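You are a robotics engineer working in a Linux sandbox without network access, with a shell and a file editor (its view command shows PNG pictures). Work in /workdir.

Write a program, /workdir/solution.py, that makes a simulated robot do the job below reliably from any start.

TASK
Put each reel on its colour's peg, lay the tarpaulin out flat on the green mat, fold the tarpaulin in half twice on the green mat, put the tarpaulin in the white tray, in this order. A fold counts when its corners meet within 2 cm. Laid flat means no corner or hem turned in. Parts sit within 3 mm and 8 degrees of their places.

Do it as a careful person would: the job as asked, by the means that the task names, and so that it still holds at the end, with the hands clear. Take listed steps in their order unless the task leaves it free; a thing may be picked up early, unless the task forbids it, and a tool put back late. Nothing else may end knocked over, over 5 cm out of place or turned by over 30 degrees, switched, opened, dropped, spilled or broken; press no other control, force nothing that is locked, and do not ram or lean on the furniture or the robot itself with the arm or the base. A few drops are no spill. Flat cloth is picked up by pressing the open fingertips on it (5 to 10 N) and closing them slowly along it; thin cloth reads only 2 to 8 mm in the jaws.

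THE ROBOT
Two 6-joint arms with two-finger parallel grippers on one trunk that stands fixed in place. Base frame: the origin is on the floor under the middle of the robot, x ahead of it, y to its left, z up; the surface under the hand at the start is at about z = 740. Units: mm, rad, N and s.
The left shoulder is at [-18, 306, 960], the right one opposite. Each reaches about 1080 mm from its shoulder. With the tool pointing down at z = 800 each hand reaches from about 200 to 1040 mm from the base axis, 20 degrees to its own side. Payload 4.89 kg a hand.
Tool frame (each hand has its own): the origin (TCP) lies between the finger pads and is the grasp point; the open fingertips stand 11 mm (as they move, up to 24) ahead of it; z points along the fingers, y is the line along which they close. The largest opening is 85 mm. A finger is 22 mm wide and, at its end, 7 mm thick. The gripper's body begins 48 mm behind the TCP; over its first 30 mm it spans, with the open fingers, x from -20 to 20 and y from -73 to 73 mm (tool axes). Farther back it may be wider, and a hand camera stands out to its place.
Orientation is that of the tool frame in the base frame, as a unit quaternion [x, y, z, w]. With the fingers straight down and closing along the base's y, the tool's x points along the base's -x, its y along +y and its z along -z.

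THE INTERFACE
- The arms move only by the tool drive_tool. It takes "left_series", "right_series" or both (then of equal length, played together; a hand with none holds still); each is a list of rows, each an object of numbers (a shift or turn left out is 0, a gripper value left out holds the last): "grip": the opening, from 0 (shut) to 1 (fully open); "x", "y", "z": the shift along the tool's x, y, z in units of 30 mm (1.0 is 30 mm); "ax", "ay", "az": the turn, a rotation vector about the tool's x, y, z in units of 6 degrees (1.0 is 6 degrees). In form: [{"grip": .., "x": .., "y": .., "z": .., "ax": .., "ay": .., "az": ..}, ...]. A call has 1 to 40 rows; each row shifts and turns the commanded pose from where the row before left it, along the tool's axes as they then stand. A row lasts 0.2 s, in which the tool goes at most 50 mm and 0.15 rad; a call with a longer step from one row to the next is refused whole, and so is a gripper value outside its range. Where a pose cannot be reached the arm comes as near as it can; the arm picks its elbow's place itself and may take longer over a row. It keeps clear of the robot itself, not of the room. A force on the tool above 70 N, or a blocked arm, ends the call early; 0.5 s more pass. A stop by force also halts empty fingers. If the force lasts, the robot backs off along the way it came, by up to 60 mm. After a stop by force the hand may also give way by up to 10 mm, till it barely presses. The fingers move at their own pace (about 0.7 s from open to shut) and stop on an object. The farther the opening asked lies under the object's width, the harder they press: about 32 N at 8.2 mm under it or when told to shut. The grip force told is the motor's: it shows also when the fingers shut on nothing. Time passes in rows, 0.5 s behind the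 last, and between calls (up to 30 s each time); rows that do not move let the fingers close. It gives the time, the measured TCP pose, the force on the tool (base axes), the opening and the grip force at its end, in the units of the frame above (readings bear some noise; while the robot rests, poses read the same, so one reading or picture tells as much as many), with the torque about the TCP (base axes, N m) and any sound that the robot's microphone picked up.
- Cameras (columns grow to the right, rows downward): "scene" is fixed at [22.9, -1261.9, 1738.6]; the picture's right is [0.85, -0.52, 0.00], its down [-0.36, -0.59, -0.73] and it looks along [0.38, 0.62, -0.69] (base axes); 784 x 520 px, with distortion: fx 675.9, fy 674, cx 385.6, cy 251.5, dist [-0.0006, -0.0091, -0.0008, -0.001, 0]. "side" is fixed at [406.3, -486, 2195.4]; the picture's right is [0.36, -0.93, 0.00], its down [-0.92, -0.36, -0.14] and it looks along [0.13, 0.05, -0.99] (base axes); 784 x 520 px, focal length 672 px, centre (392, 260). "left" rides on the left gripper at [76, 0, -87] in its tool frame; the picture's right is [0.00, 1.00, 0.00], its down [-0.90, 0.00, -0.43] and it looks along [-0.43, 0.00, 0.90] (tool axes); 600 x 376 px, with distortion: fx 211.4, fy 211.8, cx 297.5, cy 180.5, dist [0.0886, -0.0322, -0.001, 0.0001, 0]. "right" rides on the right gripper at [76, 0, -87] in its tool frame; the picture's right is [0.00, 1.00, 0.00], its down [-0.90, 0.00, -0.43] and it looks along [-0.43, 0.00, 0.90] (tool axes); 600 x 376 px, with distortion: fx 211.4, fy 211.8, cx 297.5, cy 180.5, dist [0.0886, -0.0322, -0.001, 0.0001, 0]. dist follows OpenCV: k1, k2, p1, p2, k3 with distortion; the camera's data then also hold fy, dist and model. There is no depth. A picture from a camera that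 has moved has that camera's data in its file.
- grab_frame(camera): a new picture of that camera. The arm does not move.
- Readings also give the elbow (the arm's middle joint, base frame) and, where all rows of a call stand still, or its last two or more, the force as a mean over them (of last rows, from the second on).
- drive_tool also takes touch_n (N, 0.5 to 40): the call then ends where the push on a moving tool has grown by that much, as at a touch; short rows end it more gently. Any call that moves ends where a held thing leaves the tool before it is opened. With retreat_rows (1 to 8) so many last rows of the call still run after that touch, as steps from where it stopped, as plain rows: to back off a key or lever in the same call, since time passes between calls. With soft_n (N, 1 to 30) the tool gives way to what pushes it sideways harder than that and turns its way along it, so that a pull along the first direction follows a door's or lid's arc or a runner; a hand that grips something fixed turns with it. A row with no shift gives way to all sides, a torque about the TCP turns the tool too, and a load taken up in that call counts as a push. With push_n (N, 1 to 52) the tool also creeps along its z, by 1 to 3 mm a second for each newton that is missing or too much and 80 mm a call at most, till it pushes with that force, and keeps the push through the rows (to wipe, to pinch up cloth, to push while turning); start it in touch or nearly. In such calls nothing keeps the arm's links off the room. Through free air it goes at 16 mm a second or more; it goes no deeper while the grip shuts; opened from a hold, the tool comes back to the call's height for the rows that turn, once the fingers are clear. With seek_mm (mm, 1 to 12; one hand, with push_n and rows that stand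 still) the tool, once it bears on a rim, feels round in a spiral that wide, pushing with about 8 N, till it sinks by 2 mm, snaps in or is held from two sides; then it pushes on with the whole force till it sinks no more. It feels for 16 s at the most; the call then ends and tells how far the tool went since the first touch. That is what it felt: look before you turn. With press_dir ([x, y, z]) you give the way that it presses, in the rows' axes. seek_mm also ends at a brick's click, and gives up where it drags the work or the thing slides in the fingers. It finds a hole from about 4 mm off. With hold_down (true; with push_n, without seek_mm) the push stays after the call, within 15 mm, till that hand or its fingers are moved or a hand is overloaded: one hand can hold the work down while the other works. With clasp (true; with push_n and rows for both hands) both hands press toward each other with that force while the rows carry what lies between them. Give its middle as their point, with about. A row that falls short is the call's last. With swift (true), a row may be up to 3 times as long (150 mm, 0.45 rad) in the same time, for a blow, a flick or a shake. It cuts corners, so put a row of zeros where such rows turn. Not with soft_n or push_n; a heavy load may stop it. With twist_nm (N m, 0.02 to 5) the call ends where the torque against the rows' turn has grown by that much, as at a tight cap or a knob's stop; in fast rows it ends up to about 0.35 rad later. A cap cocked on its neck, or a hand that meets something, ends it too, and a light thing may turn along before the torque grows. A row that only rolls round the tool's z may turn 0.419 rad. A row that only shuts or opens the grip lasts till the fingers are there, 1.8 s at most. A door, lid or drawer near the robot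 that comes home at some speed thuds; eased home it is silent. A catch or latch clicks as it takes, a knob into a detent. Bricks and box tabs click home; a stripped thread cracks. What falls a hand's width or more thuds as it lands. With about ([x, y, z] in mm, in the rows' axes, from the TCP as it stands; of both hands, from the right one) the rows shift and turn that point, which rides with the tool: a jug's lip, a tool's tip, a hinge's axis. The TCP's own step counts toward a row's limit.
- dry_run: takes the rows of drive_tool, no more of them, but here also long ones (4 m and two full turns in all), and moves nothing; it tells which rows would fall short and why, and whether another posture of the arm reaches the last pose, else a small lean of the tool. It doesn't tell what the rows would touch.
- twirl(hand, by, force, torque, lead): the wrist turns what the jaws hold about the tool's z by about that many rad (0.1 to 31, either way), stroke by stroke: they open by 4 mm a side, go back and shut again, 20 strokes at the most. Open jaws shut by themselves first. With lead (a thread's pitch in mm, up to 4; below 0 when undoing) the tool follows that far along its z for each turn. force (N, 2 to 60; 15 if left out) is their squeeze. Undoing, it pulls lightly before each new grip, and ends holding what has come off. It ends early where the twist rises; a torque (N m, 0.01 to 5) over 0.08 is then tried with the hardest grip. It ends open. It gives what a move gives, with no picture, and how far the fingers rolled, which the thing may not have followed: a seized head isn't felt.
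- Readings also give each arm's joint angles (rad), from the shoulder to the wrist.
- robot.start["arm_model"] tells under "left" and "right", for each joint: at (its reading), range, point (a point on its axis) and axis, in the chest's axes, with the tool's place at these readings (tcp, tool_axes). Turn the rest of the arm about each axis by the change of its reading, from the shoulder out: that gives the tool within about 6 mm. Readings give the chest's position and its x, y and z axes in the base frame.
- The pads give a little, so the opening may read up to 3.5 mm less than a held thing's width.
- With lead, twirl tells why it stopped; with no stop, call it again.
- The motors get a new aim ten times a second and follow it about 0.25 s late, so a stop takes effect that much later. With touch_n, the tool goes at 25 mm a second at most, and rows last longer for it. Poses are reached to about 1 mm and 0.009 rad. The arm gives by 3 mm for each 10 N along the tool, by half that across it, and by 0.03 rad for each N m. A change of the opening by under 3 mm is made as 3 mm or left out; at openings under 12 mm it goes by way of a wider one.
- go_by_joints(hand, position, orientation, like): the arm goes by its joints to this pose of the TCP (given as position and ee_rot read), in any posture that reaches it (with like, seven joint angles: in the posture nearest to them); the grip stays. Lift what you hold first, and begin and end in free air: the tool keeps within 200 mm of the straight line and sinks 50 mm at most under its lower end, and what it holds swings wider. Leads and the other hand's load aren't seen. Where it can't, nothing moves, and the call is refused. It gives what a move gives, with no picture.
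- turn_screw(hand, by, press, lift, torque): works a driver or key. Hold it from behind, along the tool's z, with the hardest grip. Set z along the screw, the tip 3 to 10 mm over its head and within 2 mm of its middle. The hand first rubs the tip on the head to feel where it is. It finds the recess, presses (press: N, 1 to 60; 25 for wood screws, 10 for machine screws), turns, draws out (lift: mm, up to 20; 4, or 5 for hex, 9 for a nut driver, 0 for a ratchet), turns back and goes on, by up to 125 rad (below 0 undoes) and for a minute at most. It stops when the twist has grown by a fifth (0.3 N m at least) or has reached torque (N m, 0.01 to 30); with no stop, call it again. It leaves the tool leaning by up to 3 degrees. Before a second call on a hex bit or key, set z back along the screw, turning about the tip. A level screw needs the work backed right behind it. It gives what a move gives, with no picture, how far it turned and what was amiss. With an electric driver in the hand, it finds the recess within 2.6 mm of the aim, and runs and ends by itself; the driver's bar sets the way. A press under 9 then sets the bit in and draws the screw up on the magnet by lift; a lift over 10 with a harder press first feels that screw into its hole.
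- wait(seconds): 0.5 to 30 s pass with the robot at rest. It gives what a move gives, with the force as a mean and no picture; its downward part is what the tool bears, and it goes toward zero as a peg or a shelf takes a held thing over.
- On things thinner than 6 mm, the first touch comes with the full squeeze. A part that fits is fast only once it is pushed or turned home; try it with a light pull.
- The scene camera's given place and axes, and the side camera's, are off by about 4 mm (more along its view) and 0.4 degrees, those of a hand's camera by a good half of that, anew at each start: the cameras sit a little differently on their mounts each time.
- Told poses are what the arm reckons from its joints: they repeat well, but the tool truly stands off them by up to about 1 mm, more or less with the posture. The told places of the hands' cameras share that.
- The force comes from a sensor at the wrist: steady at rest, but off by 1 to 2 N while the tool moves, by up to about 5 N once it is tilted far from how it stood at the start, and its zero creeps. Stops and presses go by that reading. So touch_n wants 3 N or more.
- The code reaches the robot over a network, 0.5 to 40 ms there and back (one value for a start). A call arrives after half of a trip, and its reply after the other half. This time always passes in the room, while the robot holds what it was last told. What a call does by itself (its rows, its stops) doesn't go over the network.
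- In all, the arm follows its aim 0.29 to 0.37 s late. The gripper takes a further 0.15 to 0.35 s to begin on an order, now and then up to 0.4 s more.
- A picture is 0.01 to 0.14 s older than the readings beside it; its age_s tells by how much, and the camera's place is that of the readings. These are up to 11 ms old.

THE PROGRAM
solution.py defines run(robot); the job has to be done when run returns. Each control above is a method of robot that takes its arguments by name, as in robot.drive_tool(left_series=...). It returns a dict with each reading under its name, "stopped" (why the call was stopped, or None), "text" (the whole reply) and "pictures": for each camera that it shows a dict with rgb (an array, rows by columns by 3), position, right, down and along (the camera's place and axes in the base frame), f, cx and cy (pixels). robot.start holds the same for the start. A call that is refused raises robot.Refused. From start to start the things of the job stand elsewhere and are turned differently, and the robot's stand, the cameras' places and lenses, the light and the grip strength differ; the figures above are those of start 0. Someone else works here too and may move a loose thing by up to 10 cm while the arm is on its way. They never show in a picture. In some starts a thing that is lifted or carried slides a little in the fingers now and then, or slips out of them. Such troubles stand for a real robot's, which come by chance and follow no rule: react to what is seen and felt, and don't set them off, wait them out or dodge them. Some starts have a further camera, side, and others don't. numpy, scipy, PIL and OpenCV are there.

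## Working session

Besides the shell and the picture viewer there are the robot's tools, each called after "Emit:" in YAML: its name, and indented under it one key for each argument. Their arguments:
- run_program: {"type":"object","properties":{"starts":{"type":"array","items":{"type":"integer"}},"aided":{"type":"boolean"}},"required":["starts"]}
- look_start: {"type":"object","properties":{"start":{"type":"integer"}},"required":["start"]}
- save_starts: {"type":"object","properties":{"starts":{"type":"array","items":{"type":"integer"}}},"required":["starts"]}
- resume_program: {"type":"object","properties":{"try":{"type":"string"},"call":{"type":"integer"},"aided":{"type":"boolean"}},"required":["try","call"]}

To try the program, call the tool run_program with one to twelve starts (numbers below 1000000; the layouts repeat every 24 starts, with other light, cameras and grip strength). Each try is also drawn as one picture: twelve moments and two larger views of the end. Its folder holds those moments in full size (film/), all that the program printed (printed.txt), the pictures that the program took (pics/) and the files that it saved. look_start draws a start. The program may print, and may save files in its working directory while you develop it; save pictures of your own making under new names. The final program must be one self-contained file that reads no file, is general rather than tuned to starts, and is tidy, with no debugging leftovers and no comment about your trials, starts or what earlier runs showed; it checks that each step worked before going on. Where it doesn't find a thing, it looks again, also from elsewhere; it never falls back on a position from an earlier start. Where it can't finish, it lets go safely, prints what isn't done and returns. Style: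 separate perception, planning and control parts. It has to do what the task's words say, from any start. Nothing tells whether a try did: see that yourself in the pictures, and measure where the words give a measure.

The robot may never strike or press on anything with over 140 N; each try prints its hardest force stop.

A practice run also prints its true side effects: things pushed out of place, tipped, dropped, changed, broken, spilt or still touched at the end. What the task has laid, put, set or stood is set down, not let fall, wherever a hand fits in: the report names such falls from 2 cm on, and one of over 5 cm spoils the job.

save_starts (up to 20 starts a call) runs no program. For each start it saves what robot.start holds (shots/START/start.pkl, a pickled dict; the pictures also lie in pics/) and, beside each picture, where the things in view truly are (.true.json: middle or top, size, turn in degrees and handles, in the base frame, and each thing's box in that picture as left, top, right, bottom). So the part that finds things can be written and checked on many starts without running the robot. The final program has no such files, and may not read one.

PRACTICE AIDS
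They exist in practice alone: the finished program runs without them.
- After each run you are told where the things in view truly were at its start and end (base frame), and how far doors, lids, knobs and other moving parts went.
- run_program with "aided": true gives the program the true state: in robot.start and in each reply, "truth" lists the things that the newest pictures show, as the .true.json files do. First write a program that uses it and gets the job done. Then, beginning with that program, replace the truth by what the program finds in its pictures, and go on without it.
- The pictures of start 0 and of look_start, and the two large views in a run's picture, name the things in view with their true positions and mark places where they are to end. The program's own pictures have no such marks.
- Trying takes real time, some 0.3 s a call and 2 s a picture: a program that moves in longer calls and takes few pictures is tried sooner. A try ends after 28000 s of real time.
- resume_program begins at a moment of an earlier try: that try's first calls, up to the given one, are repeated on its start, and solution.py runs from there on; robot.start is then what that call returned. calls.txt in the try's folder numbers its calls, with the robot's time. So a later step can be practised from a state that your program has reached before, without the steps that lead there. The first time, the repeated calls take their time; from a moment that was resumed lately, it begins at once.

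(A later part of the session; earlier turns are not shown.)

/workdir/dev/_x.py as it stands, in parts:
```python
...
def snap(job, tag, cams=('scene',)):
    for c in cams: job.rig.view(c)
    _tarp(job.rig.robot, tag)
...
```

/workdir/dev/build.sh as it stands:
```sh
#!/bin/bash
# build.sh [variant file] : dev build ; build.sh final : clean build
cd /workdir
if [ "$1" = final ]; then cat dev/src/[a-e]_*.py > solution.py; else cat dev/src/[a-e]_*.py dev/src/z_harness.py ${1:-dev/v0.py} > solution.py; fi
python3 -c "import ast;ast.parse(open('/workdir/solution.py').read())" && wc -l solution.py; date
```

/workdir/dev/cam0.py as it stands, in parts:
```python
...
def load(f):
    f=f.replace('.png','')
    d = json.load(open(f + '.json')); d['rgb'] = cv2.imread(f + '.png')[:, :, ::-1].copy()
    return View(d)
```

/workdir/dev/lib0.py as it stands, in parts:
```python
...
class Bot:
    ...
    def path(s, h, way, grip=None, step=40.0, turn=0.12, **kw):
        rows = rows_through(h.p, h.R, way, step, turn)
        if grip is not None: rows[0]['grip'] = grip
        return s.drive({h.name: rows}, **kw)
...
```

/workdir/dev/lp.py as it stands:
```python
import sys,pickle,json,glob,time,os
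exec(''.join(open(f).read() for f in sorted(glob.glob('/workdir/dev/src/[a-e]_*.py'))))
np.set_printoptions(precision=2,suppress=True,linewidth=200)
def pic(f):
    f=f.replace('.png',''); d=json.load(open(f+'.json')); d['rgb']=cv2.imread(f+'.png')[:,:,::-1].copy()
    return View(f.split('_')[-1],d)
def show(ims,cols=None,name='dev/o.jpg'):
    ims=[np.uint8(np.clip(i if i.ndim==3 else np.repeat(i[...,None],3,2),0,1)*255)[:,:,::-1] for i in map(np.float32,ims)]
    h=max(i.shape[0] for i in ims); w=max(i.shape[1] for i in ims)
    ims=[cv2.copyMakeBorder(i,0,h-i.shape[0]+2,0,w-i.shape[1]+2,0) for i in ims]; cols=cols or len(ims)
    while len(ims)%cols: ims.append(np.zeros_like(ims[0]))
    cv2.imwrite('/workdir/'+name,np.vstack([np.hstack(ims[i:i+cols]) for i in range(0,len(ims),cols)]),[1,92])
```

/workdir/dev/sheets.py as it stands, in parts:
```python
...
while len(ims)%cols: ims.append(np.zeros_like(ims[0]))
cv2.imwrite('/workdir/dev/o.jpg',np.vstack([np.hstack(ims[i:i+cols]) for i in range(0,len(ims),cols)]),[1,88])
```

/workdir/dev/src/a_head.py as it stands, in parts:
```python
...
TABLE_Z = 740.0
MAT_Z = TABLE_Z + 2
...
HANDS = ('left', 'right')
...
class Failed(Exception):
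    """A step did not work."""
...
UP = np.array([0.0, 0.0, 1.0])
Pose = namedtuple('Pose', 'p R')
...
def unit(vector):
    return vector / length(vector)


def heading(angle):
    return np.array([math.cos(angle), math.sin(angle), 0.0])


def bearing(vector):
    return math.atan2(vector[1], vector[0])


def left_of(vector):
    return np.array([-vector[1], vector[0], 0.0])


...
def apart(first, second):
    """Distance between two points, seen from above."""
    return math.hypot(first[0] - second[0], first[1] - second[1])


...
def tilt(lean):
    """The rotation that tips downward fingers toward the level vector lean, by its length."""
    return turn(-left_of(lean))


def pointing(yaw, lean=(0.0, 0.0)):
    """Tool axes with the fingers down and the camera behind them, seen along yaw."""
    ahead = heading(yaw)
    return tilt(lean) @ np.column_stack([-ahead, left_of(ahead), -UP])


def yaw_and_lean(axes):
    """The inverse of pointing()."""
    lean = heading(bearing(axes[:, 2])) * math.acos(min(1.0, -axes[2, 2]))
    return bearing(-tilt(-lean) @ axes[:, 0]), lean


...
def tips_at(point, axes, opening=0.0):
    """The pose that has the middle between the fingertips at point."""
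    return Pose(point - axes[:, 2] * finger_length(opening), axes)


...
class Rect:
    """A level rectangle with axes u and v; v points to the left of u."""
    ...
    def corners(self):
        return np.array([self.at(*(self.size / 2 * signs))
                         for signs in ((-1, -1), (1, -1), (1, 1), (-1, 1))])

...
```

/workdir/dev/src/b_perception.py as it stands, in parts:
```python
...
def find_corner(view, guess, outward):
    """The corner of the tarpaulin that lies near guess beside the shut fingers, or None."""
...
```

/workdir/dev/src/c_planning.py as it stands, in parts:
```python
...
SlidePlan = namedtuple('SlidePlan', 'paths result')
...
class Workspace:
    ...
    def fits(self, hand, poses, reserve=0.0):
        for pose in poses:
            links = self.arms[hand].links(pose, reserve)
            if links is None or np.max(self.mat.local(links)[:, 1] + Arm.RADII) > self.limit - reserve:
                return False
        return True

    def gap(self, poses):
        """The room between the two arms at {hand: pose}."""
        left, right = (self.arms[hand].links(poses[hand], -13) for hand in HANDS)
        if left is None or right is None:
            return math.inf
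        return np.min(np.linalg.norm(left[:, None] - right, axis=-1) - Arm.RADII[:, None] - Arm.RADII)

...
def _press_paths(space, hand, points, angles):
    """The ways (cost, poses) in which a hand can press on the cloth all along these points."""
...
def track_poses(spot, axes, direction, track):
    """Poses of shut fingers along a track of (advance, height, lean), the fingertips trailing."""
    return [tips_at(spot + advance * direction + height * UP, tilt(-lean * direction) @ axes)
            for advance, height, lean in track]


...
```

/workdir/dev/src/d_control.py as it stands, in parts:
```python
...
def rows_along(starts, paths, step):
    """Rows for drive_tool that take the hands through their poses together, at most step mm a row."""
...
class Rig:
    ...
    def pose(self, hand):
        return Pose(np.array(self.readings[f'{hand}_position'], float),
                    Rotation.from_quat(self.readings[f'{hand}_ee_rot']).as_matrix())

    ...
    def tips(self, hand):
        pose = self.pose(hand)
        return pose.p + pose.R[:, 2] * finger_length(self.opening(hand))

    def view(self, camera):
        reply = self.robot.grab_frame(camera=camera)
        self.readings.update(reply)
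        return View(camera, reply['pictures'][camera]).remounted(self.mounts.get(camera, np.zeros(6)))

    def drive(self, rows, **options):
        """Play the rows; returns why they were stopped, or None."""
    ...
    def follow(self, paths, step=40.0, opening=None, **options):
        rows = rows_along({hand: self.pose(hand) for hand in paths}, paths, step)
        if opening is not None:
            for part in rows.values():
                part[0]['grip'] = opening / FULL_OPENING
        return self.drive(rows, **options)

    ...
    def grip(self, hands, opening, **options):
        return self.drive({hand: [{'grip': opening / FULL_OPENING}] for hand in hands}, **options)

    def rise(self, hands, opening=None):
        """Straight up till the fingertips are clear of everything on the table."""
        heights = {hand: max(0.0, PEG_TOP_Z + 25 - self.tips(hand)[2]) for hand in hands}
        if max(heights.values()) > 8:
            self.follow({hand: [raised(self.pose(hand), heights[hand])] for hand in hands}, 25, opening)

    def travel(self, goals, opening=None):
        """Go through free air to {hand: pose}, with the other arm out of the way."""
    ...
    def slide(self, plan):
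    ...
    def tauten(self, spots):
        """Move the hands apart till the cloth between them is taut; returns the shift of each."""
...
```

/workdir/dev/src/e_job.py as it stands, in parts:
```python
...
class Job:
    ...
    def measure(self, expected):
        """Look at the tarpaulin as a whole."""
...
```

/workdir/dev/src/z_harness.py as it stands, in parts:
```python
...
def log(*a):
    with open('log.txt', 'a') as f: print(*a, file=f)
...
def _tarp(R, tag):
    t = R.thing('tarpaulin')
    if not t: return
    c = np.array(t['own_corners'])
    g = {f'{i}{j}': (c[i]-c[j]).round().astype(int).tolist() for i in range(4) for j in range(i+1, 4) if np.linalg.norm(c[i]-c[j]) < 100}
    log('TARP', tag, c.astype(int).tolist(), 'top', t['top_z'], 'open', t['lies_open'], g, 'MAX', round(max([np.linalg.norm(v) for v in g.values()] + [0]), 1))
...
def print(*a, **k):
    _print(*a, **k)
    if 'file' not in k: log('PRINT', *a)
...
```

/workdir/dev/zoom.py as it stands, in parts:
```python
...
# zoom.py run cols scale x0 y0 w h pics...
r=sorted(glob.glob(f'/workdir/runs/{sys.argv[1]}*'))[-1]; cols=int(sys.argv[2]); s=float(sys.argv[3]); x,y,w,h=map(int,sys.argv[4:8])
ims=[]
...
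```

```bash
cd /workdir; cat dev/xlib.py; echo -----; cat dev/x3.py; echo -----; cat dev/xb.sh; echo ----; cat dev/t12.py; ls; ls runs* | tail -30
```

```text
# ---- resume helpers
import re as _re, os as _os, json as _json
def _nums(s): return [float(x) for x in _re.findall(r'-?\d+\.?\d*(?:e-?\d+)?', s)]
def run(robot):
    n = int(_os.path.basename(_os.getcwd())[:3]); k = int(_os.getcwd().split('start')[1])
    P = dict(DEFAULTS); P.update(PARAMS.get(n, {})); globals()['P'] = P
    log('LAYOUT', k % 24, PARAMS.get(n, {}), _time.strftime('%H:%M:%S'))
    R = _Robot(robot)
    job = Job(R)
    start = _pk.load(open(f'/workdir/shots/{k}/start.pkl', 'rb'))
    for l in open(f'/workdir/runs/{PARENT}_start{k}/log.txt'):
        if l.startswith('CALIB') and 'None' not in l: job.rig.mounts[l.split()[1]] = np.array(_nums(l[:l.index('{')]))
        if l.startswith('SURVEY'):
            x = _nums(l); mat = Rect(x[:2], math.radians(x[2]), MAT_SIZE)
            job.space = job.rig.space = Workspace(start, mat, mat.at(0, x[5] - 100))
            job.tray = Tray(Rect(x[11:13], math.radians(x[13]), TRAY_SIZE), Rect(x[6:8], math.radians(x[8]), BAY_SIZE))
        if l.startswith('SHEET 1') and job.sheet is None:
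            x = _nums(l); c = np.array([[x[11 + 2 * i], x[12 + 2 * i], 0] for i in range(4)])
            job.sheet = Sheet(Rect(x[1:3], math.radians(x[3]), x[4:6]), c, c, 1)
    job.hands = job.space.hands_near(job.space.mat.centre)
    job.folds_done = 1
    try: experiment(job)
    except Exception: log('CRASH', _tb.format_exc()); _print('CRASH')
    log('END', _time.strftime('%H:%M:%S'), R.clock)
def snap(job, tag, cams=('scene',)):
    for c in cams: job.rig.view(c)
    _tarp(job.rig.robot, tag)
def true_corners(job):
    return np.array([at_height(c, 0) for c in job.rig.robot.thing('tarpaulin')['own_corners']], float)
-----
PARENT = '016'
DEFAULTS = dict(over=28., gap=4., theta=1.0, w=50., iside=(20., 20.), Hs=[(104, 104), (113, 113)], lean=0.3, low=8., rel=30., foot=60., run=150.)
PARAMS = {}
def holds(space, spots, hem, way, track):
    middle = np.mean(list(spots.values()), 0); options = {}
    for hand, spot in spots.items():
        inward = hem * math.copysign(1, hem @ (middle - spot))
        options[hand] = []
        for flip, lean in itertools.product((0, 1), np.arange(-0.5, 0.71, 0.05)):
            axes = pointing(bearing(inward) + flip * math.pi, lean * inward)
            poses = track_poses(spot, axes, way, track)
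            if space.fits(hand, poses): options[hand].append((lean ** 2 + 0.05 * flip, axes, poses))
    for l, r in sorted(itertools.product(*options.values()), key=lambda p: p[0][0] + p[1][0]):
        if all(space.gap(dict(zip(HANDS, ps))) > 12 for ps in zip(l[2], r[2])):
            log('HOLD', [(np.degrees(yaw_and_lean(x[1])[0]), yaw_and_lean(x[1])[1] * 10) for x in (l, r)])
            return {'left': l[1], 'right': r[1]}
    raise Failed('no plan')
def take_edge(job, spots, axes, way):
    rig = job.rig; th = -P['theta']
    T = lambda tr: {h: track_poses(spots[h], axes[h], way, tr) for h in HANDS}
    rig.rise(HANDS)
    rig.travel({h: p[0] for h, p in T([(-55, 80, th)]).items()}, P['w'])
    rig.follow(T([(-50, -6, th), (-3, -6, th), (0, 0, th)]), 15); snap(job, 'round', ('left', 'right'))
    rig.grip(HANDS, 0); snap(job, 'shut', ('left',))
def experiment(job):
    rig, space = job.rig, job.space; mat = space.mat
    edge = 500.
    c = job.sheet.corners.copy(); c[:, 2] = 0; L = [apart(c[0], c[3]), apart(c[1], c[2])]
    u = heading(0); hem = unit(c[0] - c[1]); n = -left_of(hem)
    spot = (c[0] + c[1]) / 2 + n * 55
    goal = np.array([edge - P['over'] + 55, spot[1] + 25, 0]); ang = bearing(n)
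    pts = [spot + (goal - spot) * t for t in (0, 0.5, 1)]
    poses = _press_paths(space, 'left', pts, [ang, ang / 2, 0])[0][1]
    r = job.sheet.rect
    job.slide(SlidePlan({'left': poses}, Rect(r.centre + goal - spot, r.angle - ang, r.size)))
    c = job.sheet.corners.copy(); c[:, 2] = 0
    way = u; hem = left_of(u)
    spots = {'left': np.array([edge - P['gap'], c[0][1] - P['iside'][0], TABLE_Z + 2]), 'right': np.array([edge - P['gap'], c[1][1] + P['iside'][1], TABLE_Z + 2])}
    log('DEPTH', edge - P['gap'] - c[:2, 0], 'by length', np.array(L) - (c[[3, 2], 0] - edge + P['gap']))
    f, th = P['foot'], -P['theta']
    def mk(H): return [(5, 25, th), (f - 15, H - 20, th / 3), (f, H, 0), (f + 35, H - 8, P['lean'] / 3), (f + 85, H - 40, P['lean'] * 2 / 3), (f + P['run'], P['low'] + 4, P['lean'])]
    axes = holds(space, spots, hem, way, [(-50, -6, th)] + mk(110))
    take_edge(job, spots, axes, way)
    rig.follow({h: track_poses(spots[h], axes[h], way, mk(100)[:1]) for h in HANDS}, 12)
    shifts = rig.tauten(spots)
    for k, Hs in enumerate(P['Hs']):
        paths = {h: track_poses(spots[h] + shifts[h], axes[h], way, mk(H)) for h, H in zip(HANDS, Hs)}
        rig.follow({h: [p[4], p[3]] if k else p[1:2] for h, p in paths.items()}, 20)
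        rig.follow({h: p[2:] for h, p in paths.items()}, 20)
        out = []
        for h, o in zip(HANDS, (hem, -hem)):
            q = find_corner(rig.view(h), rig.tips(h) * [1, 1, 0] + (MAT_Z + 3) * UP + 20 * o + 24 * way, unit(o + way))
            out.append(None if q is None else np.array([(q - rig.tips(h)) @ way, (q - rig.tips(h)) @ o]))
        log('DOWN', Hs, out); _tarp(rig.robot, 'down')
    rig.grip(HANDS, P['rel']); snap(job, 'open', ('left',))
    rig.follow({h: [Pose(p[-1].p + 30 * way + 5 * UP, p[-1].R), Pose(p[-1].p + 35 * way + 60 * UP, p[-1].R)] for h, p in paths.items()}, 12)
    job.folds_done = 2
    job.measure(Rect(np.mean(list(spots.values()), 0) + way * (f + P['run'] - 44), bearing(way), (140, 180)))
-----
#!/bin/bash
cd /workdir; cat dev/xlib.py $1 > dev/_x.py; dev/build.sh dev/_x.py; ls runs | tail -1
----
exec(open('/workdir/dev/lp.py').read())
import re
np.set_printoptions(precision=1,suppress=True,linewidth=200)
def nums(s): return [float(x) for x in re.findall(r'-?\d+\.?\d*(?:e-?\d+)?', s)]
ims=[]
for d in sorted(glob.glob('runs/016_*'),key=lambda d:int(d.split('start')[1])):
    k=int(d.split('start')[1]); T={}
    for f in glob.glob(f'shots/{k}/pics/*true.json'):
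        for t in json.load(open(f))['things']: T.setdefault(t['name'],t)
    mat=Rect(T['green mat']['top'],math.radians(T['green mat']['yaw']+90),MAT_SIZE)
    n=0;L=[];mounts={}
    for l in open(d+'/log.txt'):
        if re.match(r'\s+#(\d+) grab (\w+)',l): n+=1
        if l.startswith('SHEET 1'): L.append(n)
        if l.startswith('CALIB') and 'None' not in l: mounts[l.split()[1]]=np.array(nums(l[:l.index('{')]))
    fs=sorted(glob.glob(d+'/pics/*.png'),key=lambda f:int(os.path.basename(f).split('_')[0]))[-n:]
    best=None
    for f in fs[:14]:
        cam=f.split('_')[-1][:-4]
        if cam not in mounts: continue
        v=pic(f); t=TopView(v,Rect(mat.at(-190,-80),mat.angle,(120,340)),TABLE_Z,4.0)
        sc=t.seen[:16].mean()
        if best is None or sc>best[0]+0.05: best=(sc,f)
    f=best[1]; cam=f.split('_')[-1][:-4]
    v=pic(f).remounted(mounts[cam])
    top=TopView(v,Rect(mat.at(-190,-80),mat.angle,(120,340)),TABLE_Z,1.0)
    prof=np.median(top.rgb[:,top.seen[25:75].all(0)],1); g=np.linalg.norm(gaussian_filter1d(prof,1,axis=0,order=1),axis=1)
    print(k,os.path.basename(f),mat.local(v.position),v.position[2]-740,'edge',g[25:65].argmax()-225,g[25:65].max().round(2),'mat',g[70:].argmax()-180, prof[35],prof[65])
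    im=(np.clip(top.rgb*0.4,0,1)*255).astype(np.uint8)[::-1,:,::-1].copy(); ims.append(im)
cv2.imwrite('dev/o.jpg',np.vstack([np.hstack(ims[i:i+4]) for i in range(0,12,4)]),[1,92])
dev
pics
runs
shots
solution.py
start0
014_start23
014_start3
014_start4
014_start7
014_start8
015_start0
015_start1
015_start10
015_start18
015_start22
015_start23
015_start4
015_start8
016_start0
016_start1
016_start10
016_start11
016_start14
016_start18
016_start22
016_start23
016_start3
016_start4
016_start7
016_start8
017_start4
018_start4
019_start4
020_start4
021_start4
```

```bash
cd /workdir; cat > dev/x5.py <<'EOF'
PARENT = '016'
DEFAULTS = dict(over=25., gap=5., theta=0.7, w=75., dive=40., iside=(20., 20.), Hs=[(104, 104), (113, 113)], lean=0.4, low=8., rel=30., foot=60., run=150., dy=0.)
PARAMS = {}
def holds(space, spots, hem, way, track):
    middle = np.mean(list(spots.values()), 0); options = {}
    for hand, spot in spots.items():
        inward = hem * math.copysign(1, hem @ (middle - spot))
        options[hand] = []
        for flip, lean in itertools.product((0, 1), np.arange(-0.5, 0.71, 0.05)):
            axes = pointing(bearing(inward) + flip * math.pi, lean * inward)
            poses = track_poses(spot, axes, way, track)
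            if space.fits(hand, poses): options[hand].append((lean ** 2 + 0.05 * flip, axes, poses))
    for l, r in sorted(itertools.product(*options.values()), key=lambda p: p[0][0] + p[1][0]):
        if all(space.gap(dict(zip(HANDS, ps))) > 12 for ps in zip(l[2], r[2])):
            log('HOLD', [(np.degrees(yaw_and_lean(x[1])[0]), yaw_and_lean(x[1])[1] * 10) for x in (l, r)])
            return {'left': l[1], 'right': r[1]}
    raise Failed('no plan')
def lower_tip_at(spot, axes, way, a, z, w, th):
    R = tilt(th * way) @ axes
    up = R[:, 1] * math.copysign(1, R[2, 1])
    return tips_at(spot + a * way + z * UP + up * w / 2, R, w)
def take_edge(job, spots, axes, way, watch=True):
    rig = job.rig; th = P['theta']; w = P['w']
    T = lambda tr, w: {h: [lower_tip_at(spots[h], axes[h], way, a, z, w, th) for a, z in tr] for h in HANDS}
    rig.rise(HANDS)
    rig.travel({h: p[0] for h, p in T([(-45, 60)], w).items()}, w)
    rig.follow(T([(-42, -P['dive']), (-2, -P['dive'])], w), 15)
    if watch: snap(job, 'under', ('left', 'right'))
    rig.follow(T([(-1, -10), (0, 0)], w), 8)
    if watch: snap(job, 'up', ('left', 'right'))
    ws = np.linspace(w, 0, 11)[1:]
    paths = {h: [lower_tip_at(spots[h], axes[h], way, 0, 4 * (1 - x / w), x, th) for x in ws] for h in HANDS}
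    rows = rows_along({h: rig.pose(h) for h in HANDS}, paths, 20)
    for h in HANDS:
        for r, x in zip(rows[h], ws): r['grip'] = float(x / 85)
        rows[h] += [{'x': 0.0}] * 2
    rig.drive(rows)
    if watch: snap(job, 'shut', ('left', 'right'))
def experiment(job):
    rig, space = job.rig, job.space; mat = space.mat
    edge = 500.
    c = job.sheet.corners.copy(); c[:, 2] = 0; L = [apart(c[0], c[3]), apart(c[1], c[2])]
    u = heading(0); hem = unit(c[0] - c[1]); n = -left_of(hem)
    spot = (c[0] + c[1]) / 2 + n * 55
    goal = np.array([edge - P['over'] + 55, spot[1] + P['dy'], 0]); ang = bearing(n)
    pts = [spot + (goal - spot) * t for t in (0, 0.5, 1)]
    poses = _press_paths(space, 'left', pts, [ang, ang / 2, 0])[0][1]
    r = job.sheet.rect
    job.slide(SlidePlan({'left': poses}, Rect(r.centre + goal - spot, r.angle - ang, r.size)))
    c = job.sheet.corners.copy(); c[:, 2] = 0
    way = u; hem = left_of(u)
    spots = {'left': np.array([edge - P['gap'], c[0][1] - P['iside'][0], TABLE_Z + 1]), 'right': np.array([edge - P['gap'], c[1][1] + P['iside'][1], TABLE_Z + 1])}
    log('DEPTH', edge - P['gap'] - c[:2, 0], 'by length', np.array(L) - (c[[3, 2], 0] - edge + P['gap']))
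    f, th = P['foot'], -P['theta']
    def mk(H): return [(8, 25, th), (f - 15, H - 20, th / 3), (f, H, 0), (f + 35, H - 8, P['lean'] / 3), (f + 85, H - 40, P['lean'] * 2 / 3), (f + P['run'], P['low'] + 4, P['lean'])]
    axes = holds(space, spots, hem, way, [(-20, -20, th)] + mk(110))
    take_edge(job, spots, axes, way)
    rig.follow({h: track_poses(spots[h], axes[h], way, mk(100)[:1]) for h in HANDS}, 12)
    shifts = rig.tauten(spots)
    for k, Hs in enumerate(P['Hs']):
        paths = {h: track_poses(spots[h] + shifts[h], axes[h], way, mk(H)) for h, H in zip(HANDS, Hs)}
        rig.follow({h: [p[4], p[3]] if k else p[1:2] for h, p in paths.items()}, 20)
        rig.follow({h: p[2:] for h, p in paths.items()}, 20)
        out = []
        for h, o in zip(HANDS, (hem, -hem)):
            q = find_corner(rig.view(h), rig.tips(h) * [1, 1, 0] + (MAT_Z + 3) * UP + 20 * o + 24 * way, unit(o + way))
            out.append(None if q is None else np.array([(q - rig.tips(h)) @ way, (q - rig.tips(h)) @ o]))
        log('DOWN', Hs, out); _tarp(rig.robot, 'down')
    rig.grip(HANDS, P['rel']); snap(job, 'open', ('left',))
    rig.follow({h: [Pose(p[-1].p + 30 * way + 5 * UP, p[-1].R), Pose(p[-1].p + 35 * way + 60 * UP, p[-1].R)] for h, p in paths.items()}, 12)
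    job.folds_done = 2
    job.measure(Rect(np.mean(list(spots.values()), 0) + way * (f + P['run'] - 44), bearing(way), (140, 180)))
EOF
dev/xb.sh dev/x5.py
```

```text
1623 solution.py
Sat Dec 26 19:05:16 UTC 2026
021_start4
```

Emit:
resume_program:
  try: "016_start4"
  call: 121
  aided: true

```text
start 4: the program ran to its end; ended at 252 s after 36 calls; force stops 0; side effects: none; picture: runs/022_start4/film.png
truly, at the start (base frame, mm): red strap reel middle [800.0, 205.0, 755.0], turned 14.0 degrees; yellow strap reel middle [726.0, 212.0, 755.0], turned -153.0 degrees; green strap reel middle [841.0, 105.0, 755.0], turned 78.0 degrees; black strap reel middle [631.0, 281.0, 755.0], turned 128.0 degrees; tarpaulin middle [714.0, 602.0, 741.0], its own corners [[901.0, 741.0, 738.0], [541.0, 741.0, 739.0], [532.0, 471.0, 744.0], [893.0, 472.0, 743.0]], 100% lying open; green mat top [710.0, 290.0, 742.0], turned -90.0 degrees; white tray top [753.0, -45.0, 745.0], turned -90.0 degrees; white tray middle [715.0, -45.0, 758.0], turned -90.0 degrees; spare servo middle [632.0, -205.0, 750.0], turned -82.0 degrees; bearing packet middle [740.0, -205.0, 749.0], turned -96.0 degrees; spares box left front ear middle [625.0, -287.0, 741.0], turned to -0.0 degrees (shut 90.0, open 0.0); spares box left side middle [714.0, -287.0, 741.0], turned to -0.0 degrees (shut 90.0, open 0.0); spares box left back ear middle [802.0, -287.0, 741.0], turned to 0.0 degrees (shut 90.0, open 0.0); spares box front wall middle [625.0, -400.0, 741.0], turned to -0.0 degrees (shut 90.0, open 0.0); spares box wall top middle [595.0, -400.0, 741.0], turned to -0.0 degrees (shut 90.0, open 0.0); spares box inner wall middle [566.0, -400.0, 741.0], turned to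 -0.0 degrees (shut 90.0, open 0.0)
truly, at the end (base frame, mm): red strap reel middle [590.0, 29.0, 758.0], turned 15.0 degrees; yellow strap reel middle [590.0, -20.0, 758.0], turned 162.0 degrees; green strap reel middle [590.0, -69.0, 758.0], turned 74.0 degrees; black strap reel middle [590.0, -118.0, 758.0], turned 126.0 degrees; tarpaulin middle [672.0, 186.0, 746.0], its own corners [[750.0, 280.0, 743.0], [740.0, 276.0, 745.0], [733.0, 266.0, 747.0], [720.0, 265.0, 749.0]], 29% lying open; green mat top [710.0, 290.0, 742.0], turned -90.0 degrees; white tray top [753.0, -45.0, 745.0], turned -90.0 degrees; white tray middle [715.0, -45.0, 758.0], turned -90.0 degrees; spare servo middle [632.0, -205.0, 750.0], turned -82.0 degrees; spares box left front ear middle [625.0, -287.0, 741.0], turned to -0.0 degrees (shut 90.0, open 0.0); bearing packet middle [740.0, -205.0, 749.0], turned -96.0 degrees; spares box inner wall middle [566.0, -400.0, 741.0], turned to -0.0 degrees (shut 90.0, open 0.0); spares box wall top middle [595.0, -400.0, 741.0], turned to -0.0 degrees (shut 90.0, open 0.0); spares box front wall middle [625.0, -400.0, 741.0], turned to -0.0 degrees (shut 90.0, open 0.0)
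truly, parts that move: spares box left front ear turns from 90 (shut) to 0 (open) degrees: -0 at the start, -0 to -0 on the way, -0 at the end; spares box left side turns from 90 (shut) to 0 (open) degrees: -0 at the start, -0 to -0 on the way, -0 at the end; spares box left back ear turns from 90 (shut) to 0 (open) degrees: 0 at the start, 0 to 0 on the way, 0 at the end; spares box front wall turns from 90 (shut) to 0 (open) degrees: -0 at the start, -0 to -0 on the way, -0 at the end; spares box wall top turns from 90 (shut) to 0 (open) degrees: -0 at the start, -0 to -0 on the way, -0 at the end; spares box inner wall turns from 90 (shut) to 0 (open) degrees: -0 at the start, -0 to -0 on the way, -0 at the end; spares box left lid wing turns from 90 (shut) to 0 (open) degrees: 0 at the start, 0 to 0 on the way, 0 at the end
```

```bash
cd /workdir; cut -c1-260 runs/022_start4/log.txt; ls runs/022_start4/pics | tail -32 | tr '\n' ' '
```

```text
LAYOUT 4 {} 19:05:33
SLIDE {'left': (array([612.9, 176. ]), array([530., 176.]))} [[614.  176.7] -88.8 [182.1 278.3]]
  #1 t207.8 r3 6 rows {} ('l', [612.4, 176.1, 828.4], [-0.2, 0.0, -0.4], 42.2) 
  #2 t209.0 r4 3 rows {} ('l', [613.6, 175.5, 771.3], [-0.6, 0.1, 0.0], 42.2) 
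  #3 t210.2 r6 3 rows {'push_n': 5.0} ('l', [613.3, 175.4, 766.1], [-0.5, 0.6, 0.8], 42.2) 
PRESS 42.0 5.0 {'l': (array([-0.5,  0.6,  0.8]), array([ 77., -55., -20.]), np.float64(1.7), 0)}
  #4 t212.0 r13 6 rows {'push_n': 5.0} ('l', [531.4, 176.1, 765.5], [0.5, 0.6, 4.7], 42.2) 
  #5 t213.2 r15 3 rows {} ('l', [530.1, 176.1, 824.1], [0.2, 0.8, -0.9], 42.2) 
  #6 t215.7 r18 9 rows {} ('l', [611.8, 175.6, 1066.6], [0.1, 1.0, -0.6], 85.1) 
  #7 grab left
SHEET 1 [[616. 182.] -88.4 [178.5 274.7]] exp [[614.  176.7] -88.8 [182.1 278.3]] [[478, 264], [480, 88], [753, 98], [754, 278]] fill 0.986
TARP f1 [[755, 281, 743], [745, 278, 745], [476, 268, 737], [486, 265, 735]] top 758.0 open 0.53 {'01': [10, 3, -2], '23': [-10, 3, 2]} MAX 10.6
DEPTH [17.  15.3] by length [20.5 19. ]
HOLD [(np.float64(-90.0), array([0., 0., 0.])), (np.float64(90.0), array([0., 1., 0.]))]
  #8 t219.5 r24 15 rows {} ('l', [468.5, 244.8, 837.2], [1.5, 0.4, -0.8], 75.2) ('r', [469.8, 105.4, 836.1], [-1.3, 0.3, -0.9], 74.9) 
  #9 t222.2 r30 10 rows {} ('l', [512.6, 244.8, 736.9], [0.7, 0.6, -0.4], 75.2) ('r', [513.1, 105.9, 737.0], [-1.1, 0.6, -0.8], 74.9) 
  #10 grab left
  #11 grab right
TARP under [[755, 281, 743], [745, 278, 745], [476, 265, 738], [485, 264, 736]] top 757.0 open 0.53 {'01': [10, 3, -2], '23': [-9, 1, 2]} MAX 10.6
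  #12 t224.0 r39 6 rows {} ('l', [513.5, 244.0, 776.3], [1.7, 0.2, -1.4], 75.2) ('r', [513.0, 105.9, 776.5], [-1.1, 0.1, -1.6], 74.9) 
  #13 grab left
  #14 grab right
TARP up [[755, 281, 743], [745, 278, 745], [480, 265, 760], [487, 263, 752]] top 760.0 open 0.52 {'01': [10, 3, -2], '23': [-7, 2, 8]} MAX 10.8
  #15 t227.1 r52 12 rows {} ('l', [479.6, 243.4, 765.8], [3.4, 0.5, 5.1], 2.6) ('r', [480.3, 104.9, 764.8], [0.0, 0.8, 1.9], 2.3) 
  #16 grab left
  #17 grab right
TARP shut [[750, 279, 743], [740, 276, 745], [480, 263, 767], [487, 263, 755]] top 767.0 open 0.52 {'01': [10, 3, -2], '23': [-7, 0, 12]} MAX 13.9
  #18 t228.1 r59 2 rows {} ('l', [486.5, 244.8, 782.0], [0.6, 1.2, -1.6], 2.3) ('r', [487.3, 104.7, 783.0], [-1.2, 1.1, -1.7], 2.3) 
  #19 t228.9 r61 1 rows {} ('l', [487.3, 245.7, 782.0], [1.3, 0.7, -0.9], 2.3) ('r', [487.2, 104.8, 782.9], [-1.4, 1.3, -1.6], 2.3) 
  #20 t229.9 r65 1 rows {} ('l', [486.5, 246.2, 782.1], [1.4, -2.1, -1.5], 2.3) ('r', [487.4, 103.1, 783.3], [-2.0, 4.1, -0.5], 2.3) 
TAUT 2.0 [ 1.4 -2.1 -1.5] [-2.   4.1 -0.5]
  #21 t231.6 r73 5 rows {} ('l', [534.7, 246.4, 848.8], [0.9, -2.1, -1.0], 2.3) ('r', [533.8, 103.4, 848.5], [-0.4, 2.9, -0.7], 2.3) 
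  #22 t235.0 r94 13 rows {} ('l', [713.9, 246.6, 776.7], [-1.8, -4.5, -0.1], 2.3) ('r', [714.7, 102.5, 774.5], [0.0, 5.5, 1.8], 2.3) 
  #23 grab left
  #24 grab right
DOWN (104, 104) [array([45.7, 34.3]), array([40.8,  3.8])]
TARP down [[749, 281, 743], [740, 277, 745], [714, 266, 776], [708, 265, 766]] top 776.0 open 0.29 {'01': [9, 4, -2], '02': [35, 15, -33], '03': [41, 16, -23], '12': [26, 11, -31], '13': [32, 12, -21], '23': [6, 1, 10]} MAX 50.4
  #25 t237.5 r110 9 rows {} ('l', [593.3, 245.6, 868.8], [-0.8, -3.6, -1.0], 2.3) ('r', [592.8, 102.2, 868.4], [0.2, 3.8, 0.0], 2.3) 
  #26 t240.7 r130 13 rows {} ('l', [715.2, 247.1, 776.8], [-1.8, -2.9, -0.2], 2.3) ('r', [714.2, 104.1, 776.4], [-0.6, 3.0, 0.9], 2.3) 
  #27 grab left
  #28 grab right
DOWN (113, 113) [array([44.9, 33.1]), array([38.8,  6.5])]
TARP down [[750, 280, 743], [740, 277, 745], [716, 266, 776], [710, 266, 766]] top 776.0 open 0.29 {'01': [10, 3, -2], '02': [34, 14, -33], '03': [40, 14, -23], '12': [24, 11, -31], '13': [30, 11, -21], '23': [6, 0, 10]} MAX 49.4
  #29 t242.2 r137 1 rows {} ('l', [715.4, 247.3, 775.2], [-2.2, -0.2, -0.2], 30.4) ('r', [714.7, 103.1, 775.6], [0.0, 0.7, 1.0], 30.4) 
  #30 grab left
TARP open [[750, 280, 743], [740, 276, 745], [727, 263, 766], [718, 263, 759]] top 767.0 open 0.29 {'01': [10, 4, -2], '02': [23, 17, -23], '03': [32, 17, -16], '12': [13, 13, -21], '13': [22, 13, -14], '23': [9, 0, 7]} MAX 39.6
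  #31 t243.4 r144 8 rows {} ('l', [743.9, 246.3, 780.6], [-1.6, -0.1, -0.2], 30.4) ('r', [739.4, 102.5, 780.4], [0.3, 0.7, 0.3], 30.4) 
  #32 t244.4 r145 2 rows {} ('l', [744.4, 246.4, 825.4], [-1.7, 0.0, -0.5], 30.4) ('r', [737.5, 100.7, 813.2], [-0.2, 0.1, 0.1], 30.4) 
  #33 t245.4 r147 1 rows {} ('r', [736.8, 100.4, 826.3], [-0.2, 0.7, -0.1], 30.4) 
  #34 t249.1 r152 15 rows {} ('r', [386.8, -170.0, 1040.7], [0.0, 0.2, 0.5], 85.1) 
  #35 t252.2 r156 12 rows {} ('l', [690.3, 175.7, 903.5], [-0.2, 0.0, -0.4], 85.1) 
  #36 grab left
SHEET 2 [[673.3 185.4] -2.8 [129.4 191. ]] exp [[661.  175.9] 0.0 [140. 180.]] [[611, 95], [729, 85], [747, 277], [606, 285]] fill 1.007
TARP f2 [[750, 280, 743], [740, 276, 745], [733, 266, 747], [720, 265, 749]] top 764.0 open 0.29 {'01': [10, 4, -2], '02': [17, 14, -4], '03': [30, 15, -6], '12': [7, 10, -2], '13': [20, 11, -4], '23': [13, 1, -2]} MAX 34.1
END 19:08:10 252.2
151_left.json 151_left.png 158_left.json 158_left.png 162_left.json 162_left.png 163_right.json 163_right.png 165_left.json 165_left.png 166_right.json 166_right.png 168_left.json 168_left.png 169_right.json 169_right.png 176_left.json 176_left.png 177_right.json 177_right.png 180_left.json 180_left.png 181_right.json 181_right.png 183_left.json 183_left.png 190_left.json 190_left.png 
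```

```bash
cd /workdir; cat > dev/mont.py <<'EOF'
#!/usr/bin/env python3
import sys,glob,os,cv2,numpy as np
# mont.py run cols width idx... (indices into the sorted picture list, negative from the end)
d=glob.glob(f'/workdir/runs/{sys.argv[1]}*')[0]; cols=int(sys.argv[2]); w=int(sys.argv[3])
fs=sorted(glob.glob(d+'/pics/*.png'),key=lambda f:int(os.path.basename(f).split('_')[0]))
ims=[]
for i in sys.argv[4:]:
    f=fs[int(i)]; im=cv2.imread(f)
    if os.environ.get('C'): x,y,a,b=map(int,os.environ['C'].split(',')); im=im[y:b,x:a]
    h=ims[0].shape[0] if ims else int(w*im.shape[0]/im.shape[1])
    im=cv2.resize(im,(w,h),interpolation=cv2.INTER_CUBIC); cv2.putText(im,os.path.basename(f)[:-4],(4,14),0,0.45,(0,0,255),1); ims.append(im)
while len(ims)%cols: ims.append(ims[0]*0)
cv2.imwrite('/workdir/dev/o.jpg',np.vstack([np.hstack(ims[i:i+cols]) for i in range(0,len(ims),cols)]),[1,90])
EOF
chmod +x dev/mont.py; dev/mont.py 022 3 500 -12 -10 -8 -4 -2 -1
```

```text
(no output)
```

View /workdir/dev/o.jpg

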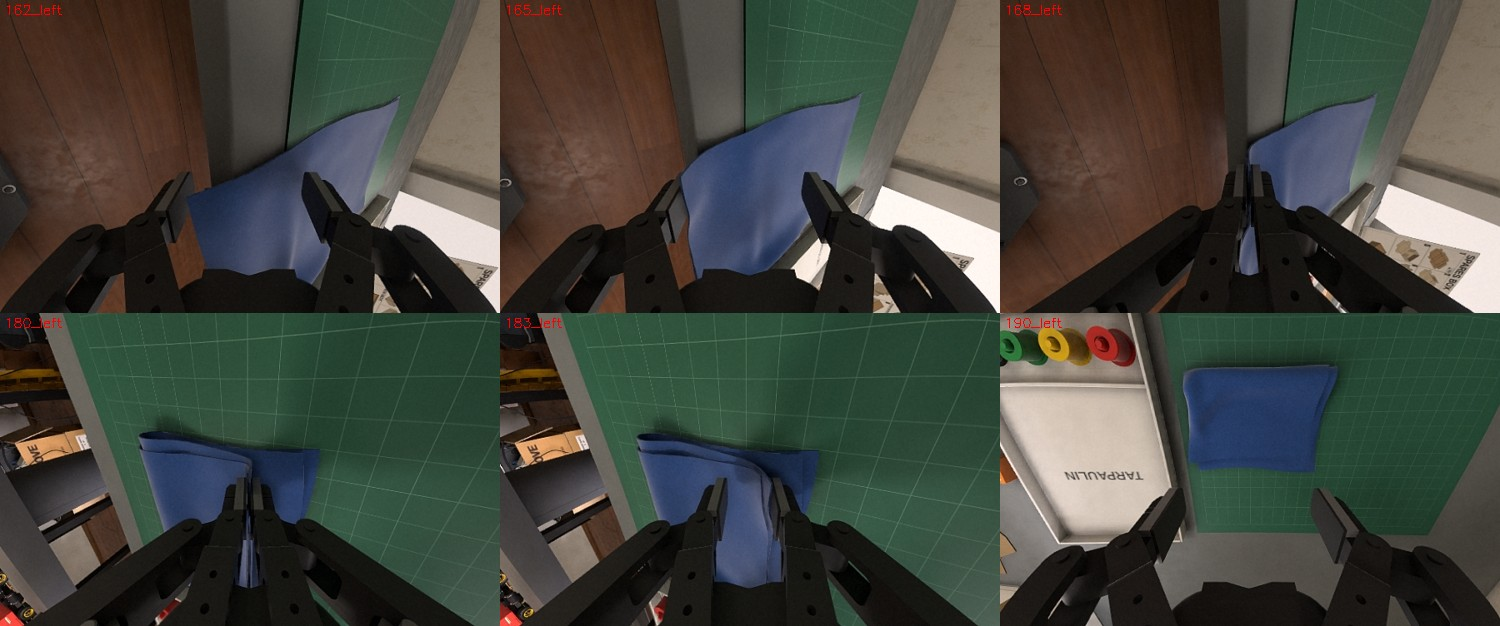

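```bash
cd /workdir; cat dev/x4.py; cat dev/t13.py; python3 - <<'EOF'
exec(open('/workdir/dev/lp.py').read())
for k in range(24):
    T={}
    for f in glob.glob(f'shots/{k}/pics/*true.json'):
        for t in json.load(open(f))['things']: T.setdefault(t['name'],t)
    print(k,T['green mat']['top'][:2],T['green mat']['yaw'],end='; ')
EOF
```

```text
PARENT = '016'
DEFAULTS = {}; PARAMS = {}
def experiment(job):
    rig, space = job.rig, job.space; R = rig.robot.r
    out = []
    way = heading(0); hem = left_of(way)
    rig.follow({'left': [Pose(np.array([560., 480, 950]), pointing(-1.57))], 'right': [Pose(np.array([450., -420, 950]), pointing(1.57))]})
    t0 = _time.time(); first = True
    for hand, ys in (('left', (130, 230, 330, 430)), ('right', (-20, 100, 220))):
        inward = -hem if hand == 'left' else hem
        for x, y, th, lean in itertools.product((350, 450, 500, 600), ys, (0.7, 0.9, 1.1), (-0.8, -0.4, 0, 0.4, 0.8)):
            if hand == 'right' and (abs(lean) > 0.5 or x == 500): continue
            axes = pointing(bearing(inward), lean * inward)
            g = track_poses(np.array([x, y, 742.]), axes, way, [(-4, 0, -th)])[0]
            rows = rows_along({hand: rig.pose(hand)}, {hand: [g]}, 50)[hand]
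            try: r = R.dry_run(**{hand + '_series': rows})
            except Exception as e: r = {'text': 'EXC ' + str(e)}
            if first: log({k: v for k, v in r.items() if k != 'pictures'}); first = False
            out.append((hand, x, y, th, lean, len(rows), r['text']))
        _pk.dump(out, open('dry.pkl', 'wb'))
    log('took', _time.time() - t0)
exec(open('/workdir/dev/lp.py').read())
import re
o=pickle.load(open('/workdir/runs/021_start4/dry.pkl','rb'))
s=pickle.load(open('shots/4/start.pkl','rb')); space=Workspace(s,Rect((710,290),0,MAT_SIZE),np.array([710,600,0]))
way=heading(0); hem=left_of(way); T={}; rows=[]
for hand,x,y,th,lean,n,t in o:
    m=re.search(r'short: row ([\d, ]+)',t)
    ok = m is None or int(m[1].replace(' ','').strip(',').split(',')[-1])<n
    inward=-hem if hand=='left' else hem
    g=track_poses(np.array([x,y,742.]),pointing(bearing(inward),lean*inward),way,[(-4,0,-th)])[0]
    L=space.arms[hand].links(g)
    T.setdefault((hand,x,y),[]).append('+' if ok else ('o' if 'another' in t else '.'))
    rows.append((hand,x,y,th,lean,ok,L))
for k,v in T.items():
    n=len(v)//3; print(k,' | '.join(''.join(v[i*n:i*n+n]) for i in range(3)))
pickle.dump(rows,open('dev/dry_rows.pkl','wb'))
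for ok in (True,False):
    print(ok)
    R=[(round(min(apart(L[i],space.arms[h].base) for i in (5,6))),round(length(L[4]-space.arms[h].base)),h[0],x,y,th,lean,L[4:7].round().astype(int).tolist()) for h,x,y,th,lean,k,L in rows if k==ok and L is not None]
    for r in sorted(R,reverse=not ok)[:16]: print(r)
0 [636.0, -438.0] -135.0; 1 [760.0, 190.0] -90.0; 2 [710.0, 240.0] -90.0; 3 [710.0, 240.0] -90.0; 4 [710.0, 290.0] -90.0; 5 [660.0, 290.0] -90.0; 6 [760.0, 240.0] -90.0; 7 [760.0, 190.0] -90.0; 8 [560.0, 140.0] -90.0; 9 [710.0, 140.0] -90.0; 10 [710.0, 190.0] -90.0; 11 [810.0, 240.0] -90.0; 12 [710.0, 240.0] -90.0; 13 [660.0, 190.0] -90.0; 14 [560.0, 140.0] -90.0; 15 [710.0, 240.0] -90.0; 16 [710.0, 140.0] -90.0; 17 [660.0, 290.0] -90.0; 18 [710.0, 140.0] -90.0; 19 [560.0, 140.0] -90.0; 20 [710.0, 190.0] -90.0; 21 [710.0, 190.0] -90.0; 22 [660.0, 190.0] -90.0; 23 [810.0, 240.0] -90.0; 
```

```bash
cd /workdir; python3 dev/t13.py 2>&1 | cut -c1-170 | awk 'NR<=25 || (NR>26 && NR<=36) || (NR>=43 && NR<=56)'
```

```text
('left', 350, 130) +++.o | ++.oo | .....
('left', 350, 230) ++... | +.o.. | .....
('left', 350, 330) +...o | +o... | .....
('left', 350, 430) ....o | ....o | ....o
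('left', 450, 130) ++++. | ++... | +..oo
('left', 450, 230) +++.. | +..o. | ..oo.
('left', 450, 330) ++.o+ | +.ooo | .oooo
('left', 450, 430) +.o.o | +o.oo | +o.oo
('left', 500, 130) +++++ | +++++ | +++++
('left', 500, 230) +++++ | +++.. | ++oo.
('left', 500, 330) +++++ | ++..+ | ++ooo
('left', 500, 430) +++++ | +...o | +oo.o
('left', 600, 130) +++++ | +++++ | +++++
('left', 600, 230) +++++ | +++++ | +++++
('left', 600, 330) +++++ | +++++ | +++++
('left', 600, 430) +++++ | +++++ | +++++
('right', 350, -20) ++. | +.. | ...
('right', 350, 100) .+. | .+. | ...
('right', 350, 220) ..o | ..o | ...
('right', 450, -20) +++ | +.. | ...
('right', 450, 100) +++ | +.+ | +..
('right', 450, 220) +++ | +++ | +.o
('right', 600, -20) +++ | +++ | +++
('right', 600, 100) +++ | +++ | +++
('right', 600, 220) +++ | +++ | +++
(199, 163, 'l', 500, 430, 0.7, 0, [[184, 499, 888], [256, 386, 888], [324, 430, 946]])
(202, 167, 'l', 500, 330, 0.7, 0.4, [[190, 500, 890], [260, 386, 890], [338, 434, 930]])
(215, 185, 'l', 500, 330, 0.7, 0, [[226, 449, 882], [249, 317, 882], [324, 330, 946]])
(216, 175, 'l', 500, 430, 0.7, 0.4, [[172, 548, 916], [273, 459, 916], [338, 534, 930]])
(221, 192, 'l', 450, 230, 0.7, 0, [[231, 379, 882], [199, 248, 882], [274, 230, 946]])
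(222, 199, 'l', 500, 230, 0.7, 0.4, [[235, 451, 870], [259, 319, 870], [338, 334, 930]])
(228, 204, 'l', 450, 330, 0.7, -0.4, [[240, 376, 873], [208, 246, 873], [288, 226, 930]])
(228, 209, 'l', 350, 330, 0.9, -0.8, [[205, 306, 861], [122, 201, 861], [201, 139, 857]])
(230, 211, 'l', 500, 430, 0.7, -0.4, [[245, 448, 862], [265, 315, 862], [338, 326, 930]])
(231, 211, 'l', 500, 230, 0.7, 0.8, [[231, 500, 865], [288, 379, 865], [377, 421, 884]])
False
(659, 645, 'r', 350, 220, 0.7, -0.4, [[281, 186, 952], [155, 232, 952], [188, 324, 930]])
(655, 645, 'r', 350, 220, 1.1, -0.4, [[232, 198, 888], [102, 233, 888], [127, 324, 853]])
(655, 642, 'r', 350, 220, 0.9, -0.4, [[253, 191, 921], [125, 232, 921], [154, 324, 894]])
(582, 588, 'r', 450, 220, 1.1, 0, [[298, 94, 799], [176, 150, 799], [209, 220, 863]])
(557, 559, 'r', 350, 220, 1.1, 0, [[213, 98, 814], [84, 136, 814], [109, 220, 863]])
(557, 543, 'r', 350, 220, 0.7, 0, [[263, 81, 916], [139, 132, 916], [174, 220, 946]])
(554, 545, 'r', 350, 220, 0.9, 0, [[234, 89, 870], [107, 132, 870], [137, 220, 907]])
(541, 524, 'r', 350, 100, 0.7, -0.4, [[271, 59, 946], [148, 113, 946], [188, 204, 930]])
(535, 520, 'r', 350, 100, 0.9, -0.4, [[244, 64, 913], [119, 112, 913], [154, 204, 894]])
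(533, 522, 'r', 350, 100, 1.1, -0.4, [[224, 69, 878], [97, 112, 878], [127, 204, 853]])
(515, 534, 'r', 450, 220, 1.1, 0.4, [[317, 6, 766], [203, 75, 766], [227, 116, 853]])
(489, 508, 'r', 350, 220, 1.1, 0.4, [[233, 18, 769], [108, 67, 769], [127, 116, 853]])
(481, 482, 'r', 350, 220, 0.9, 0.4, [[249, 1, 819], [127, 56, 819], [154, 116, 894]])
```

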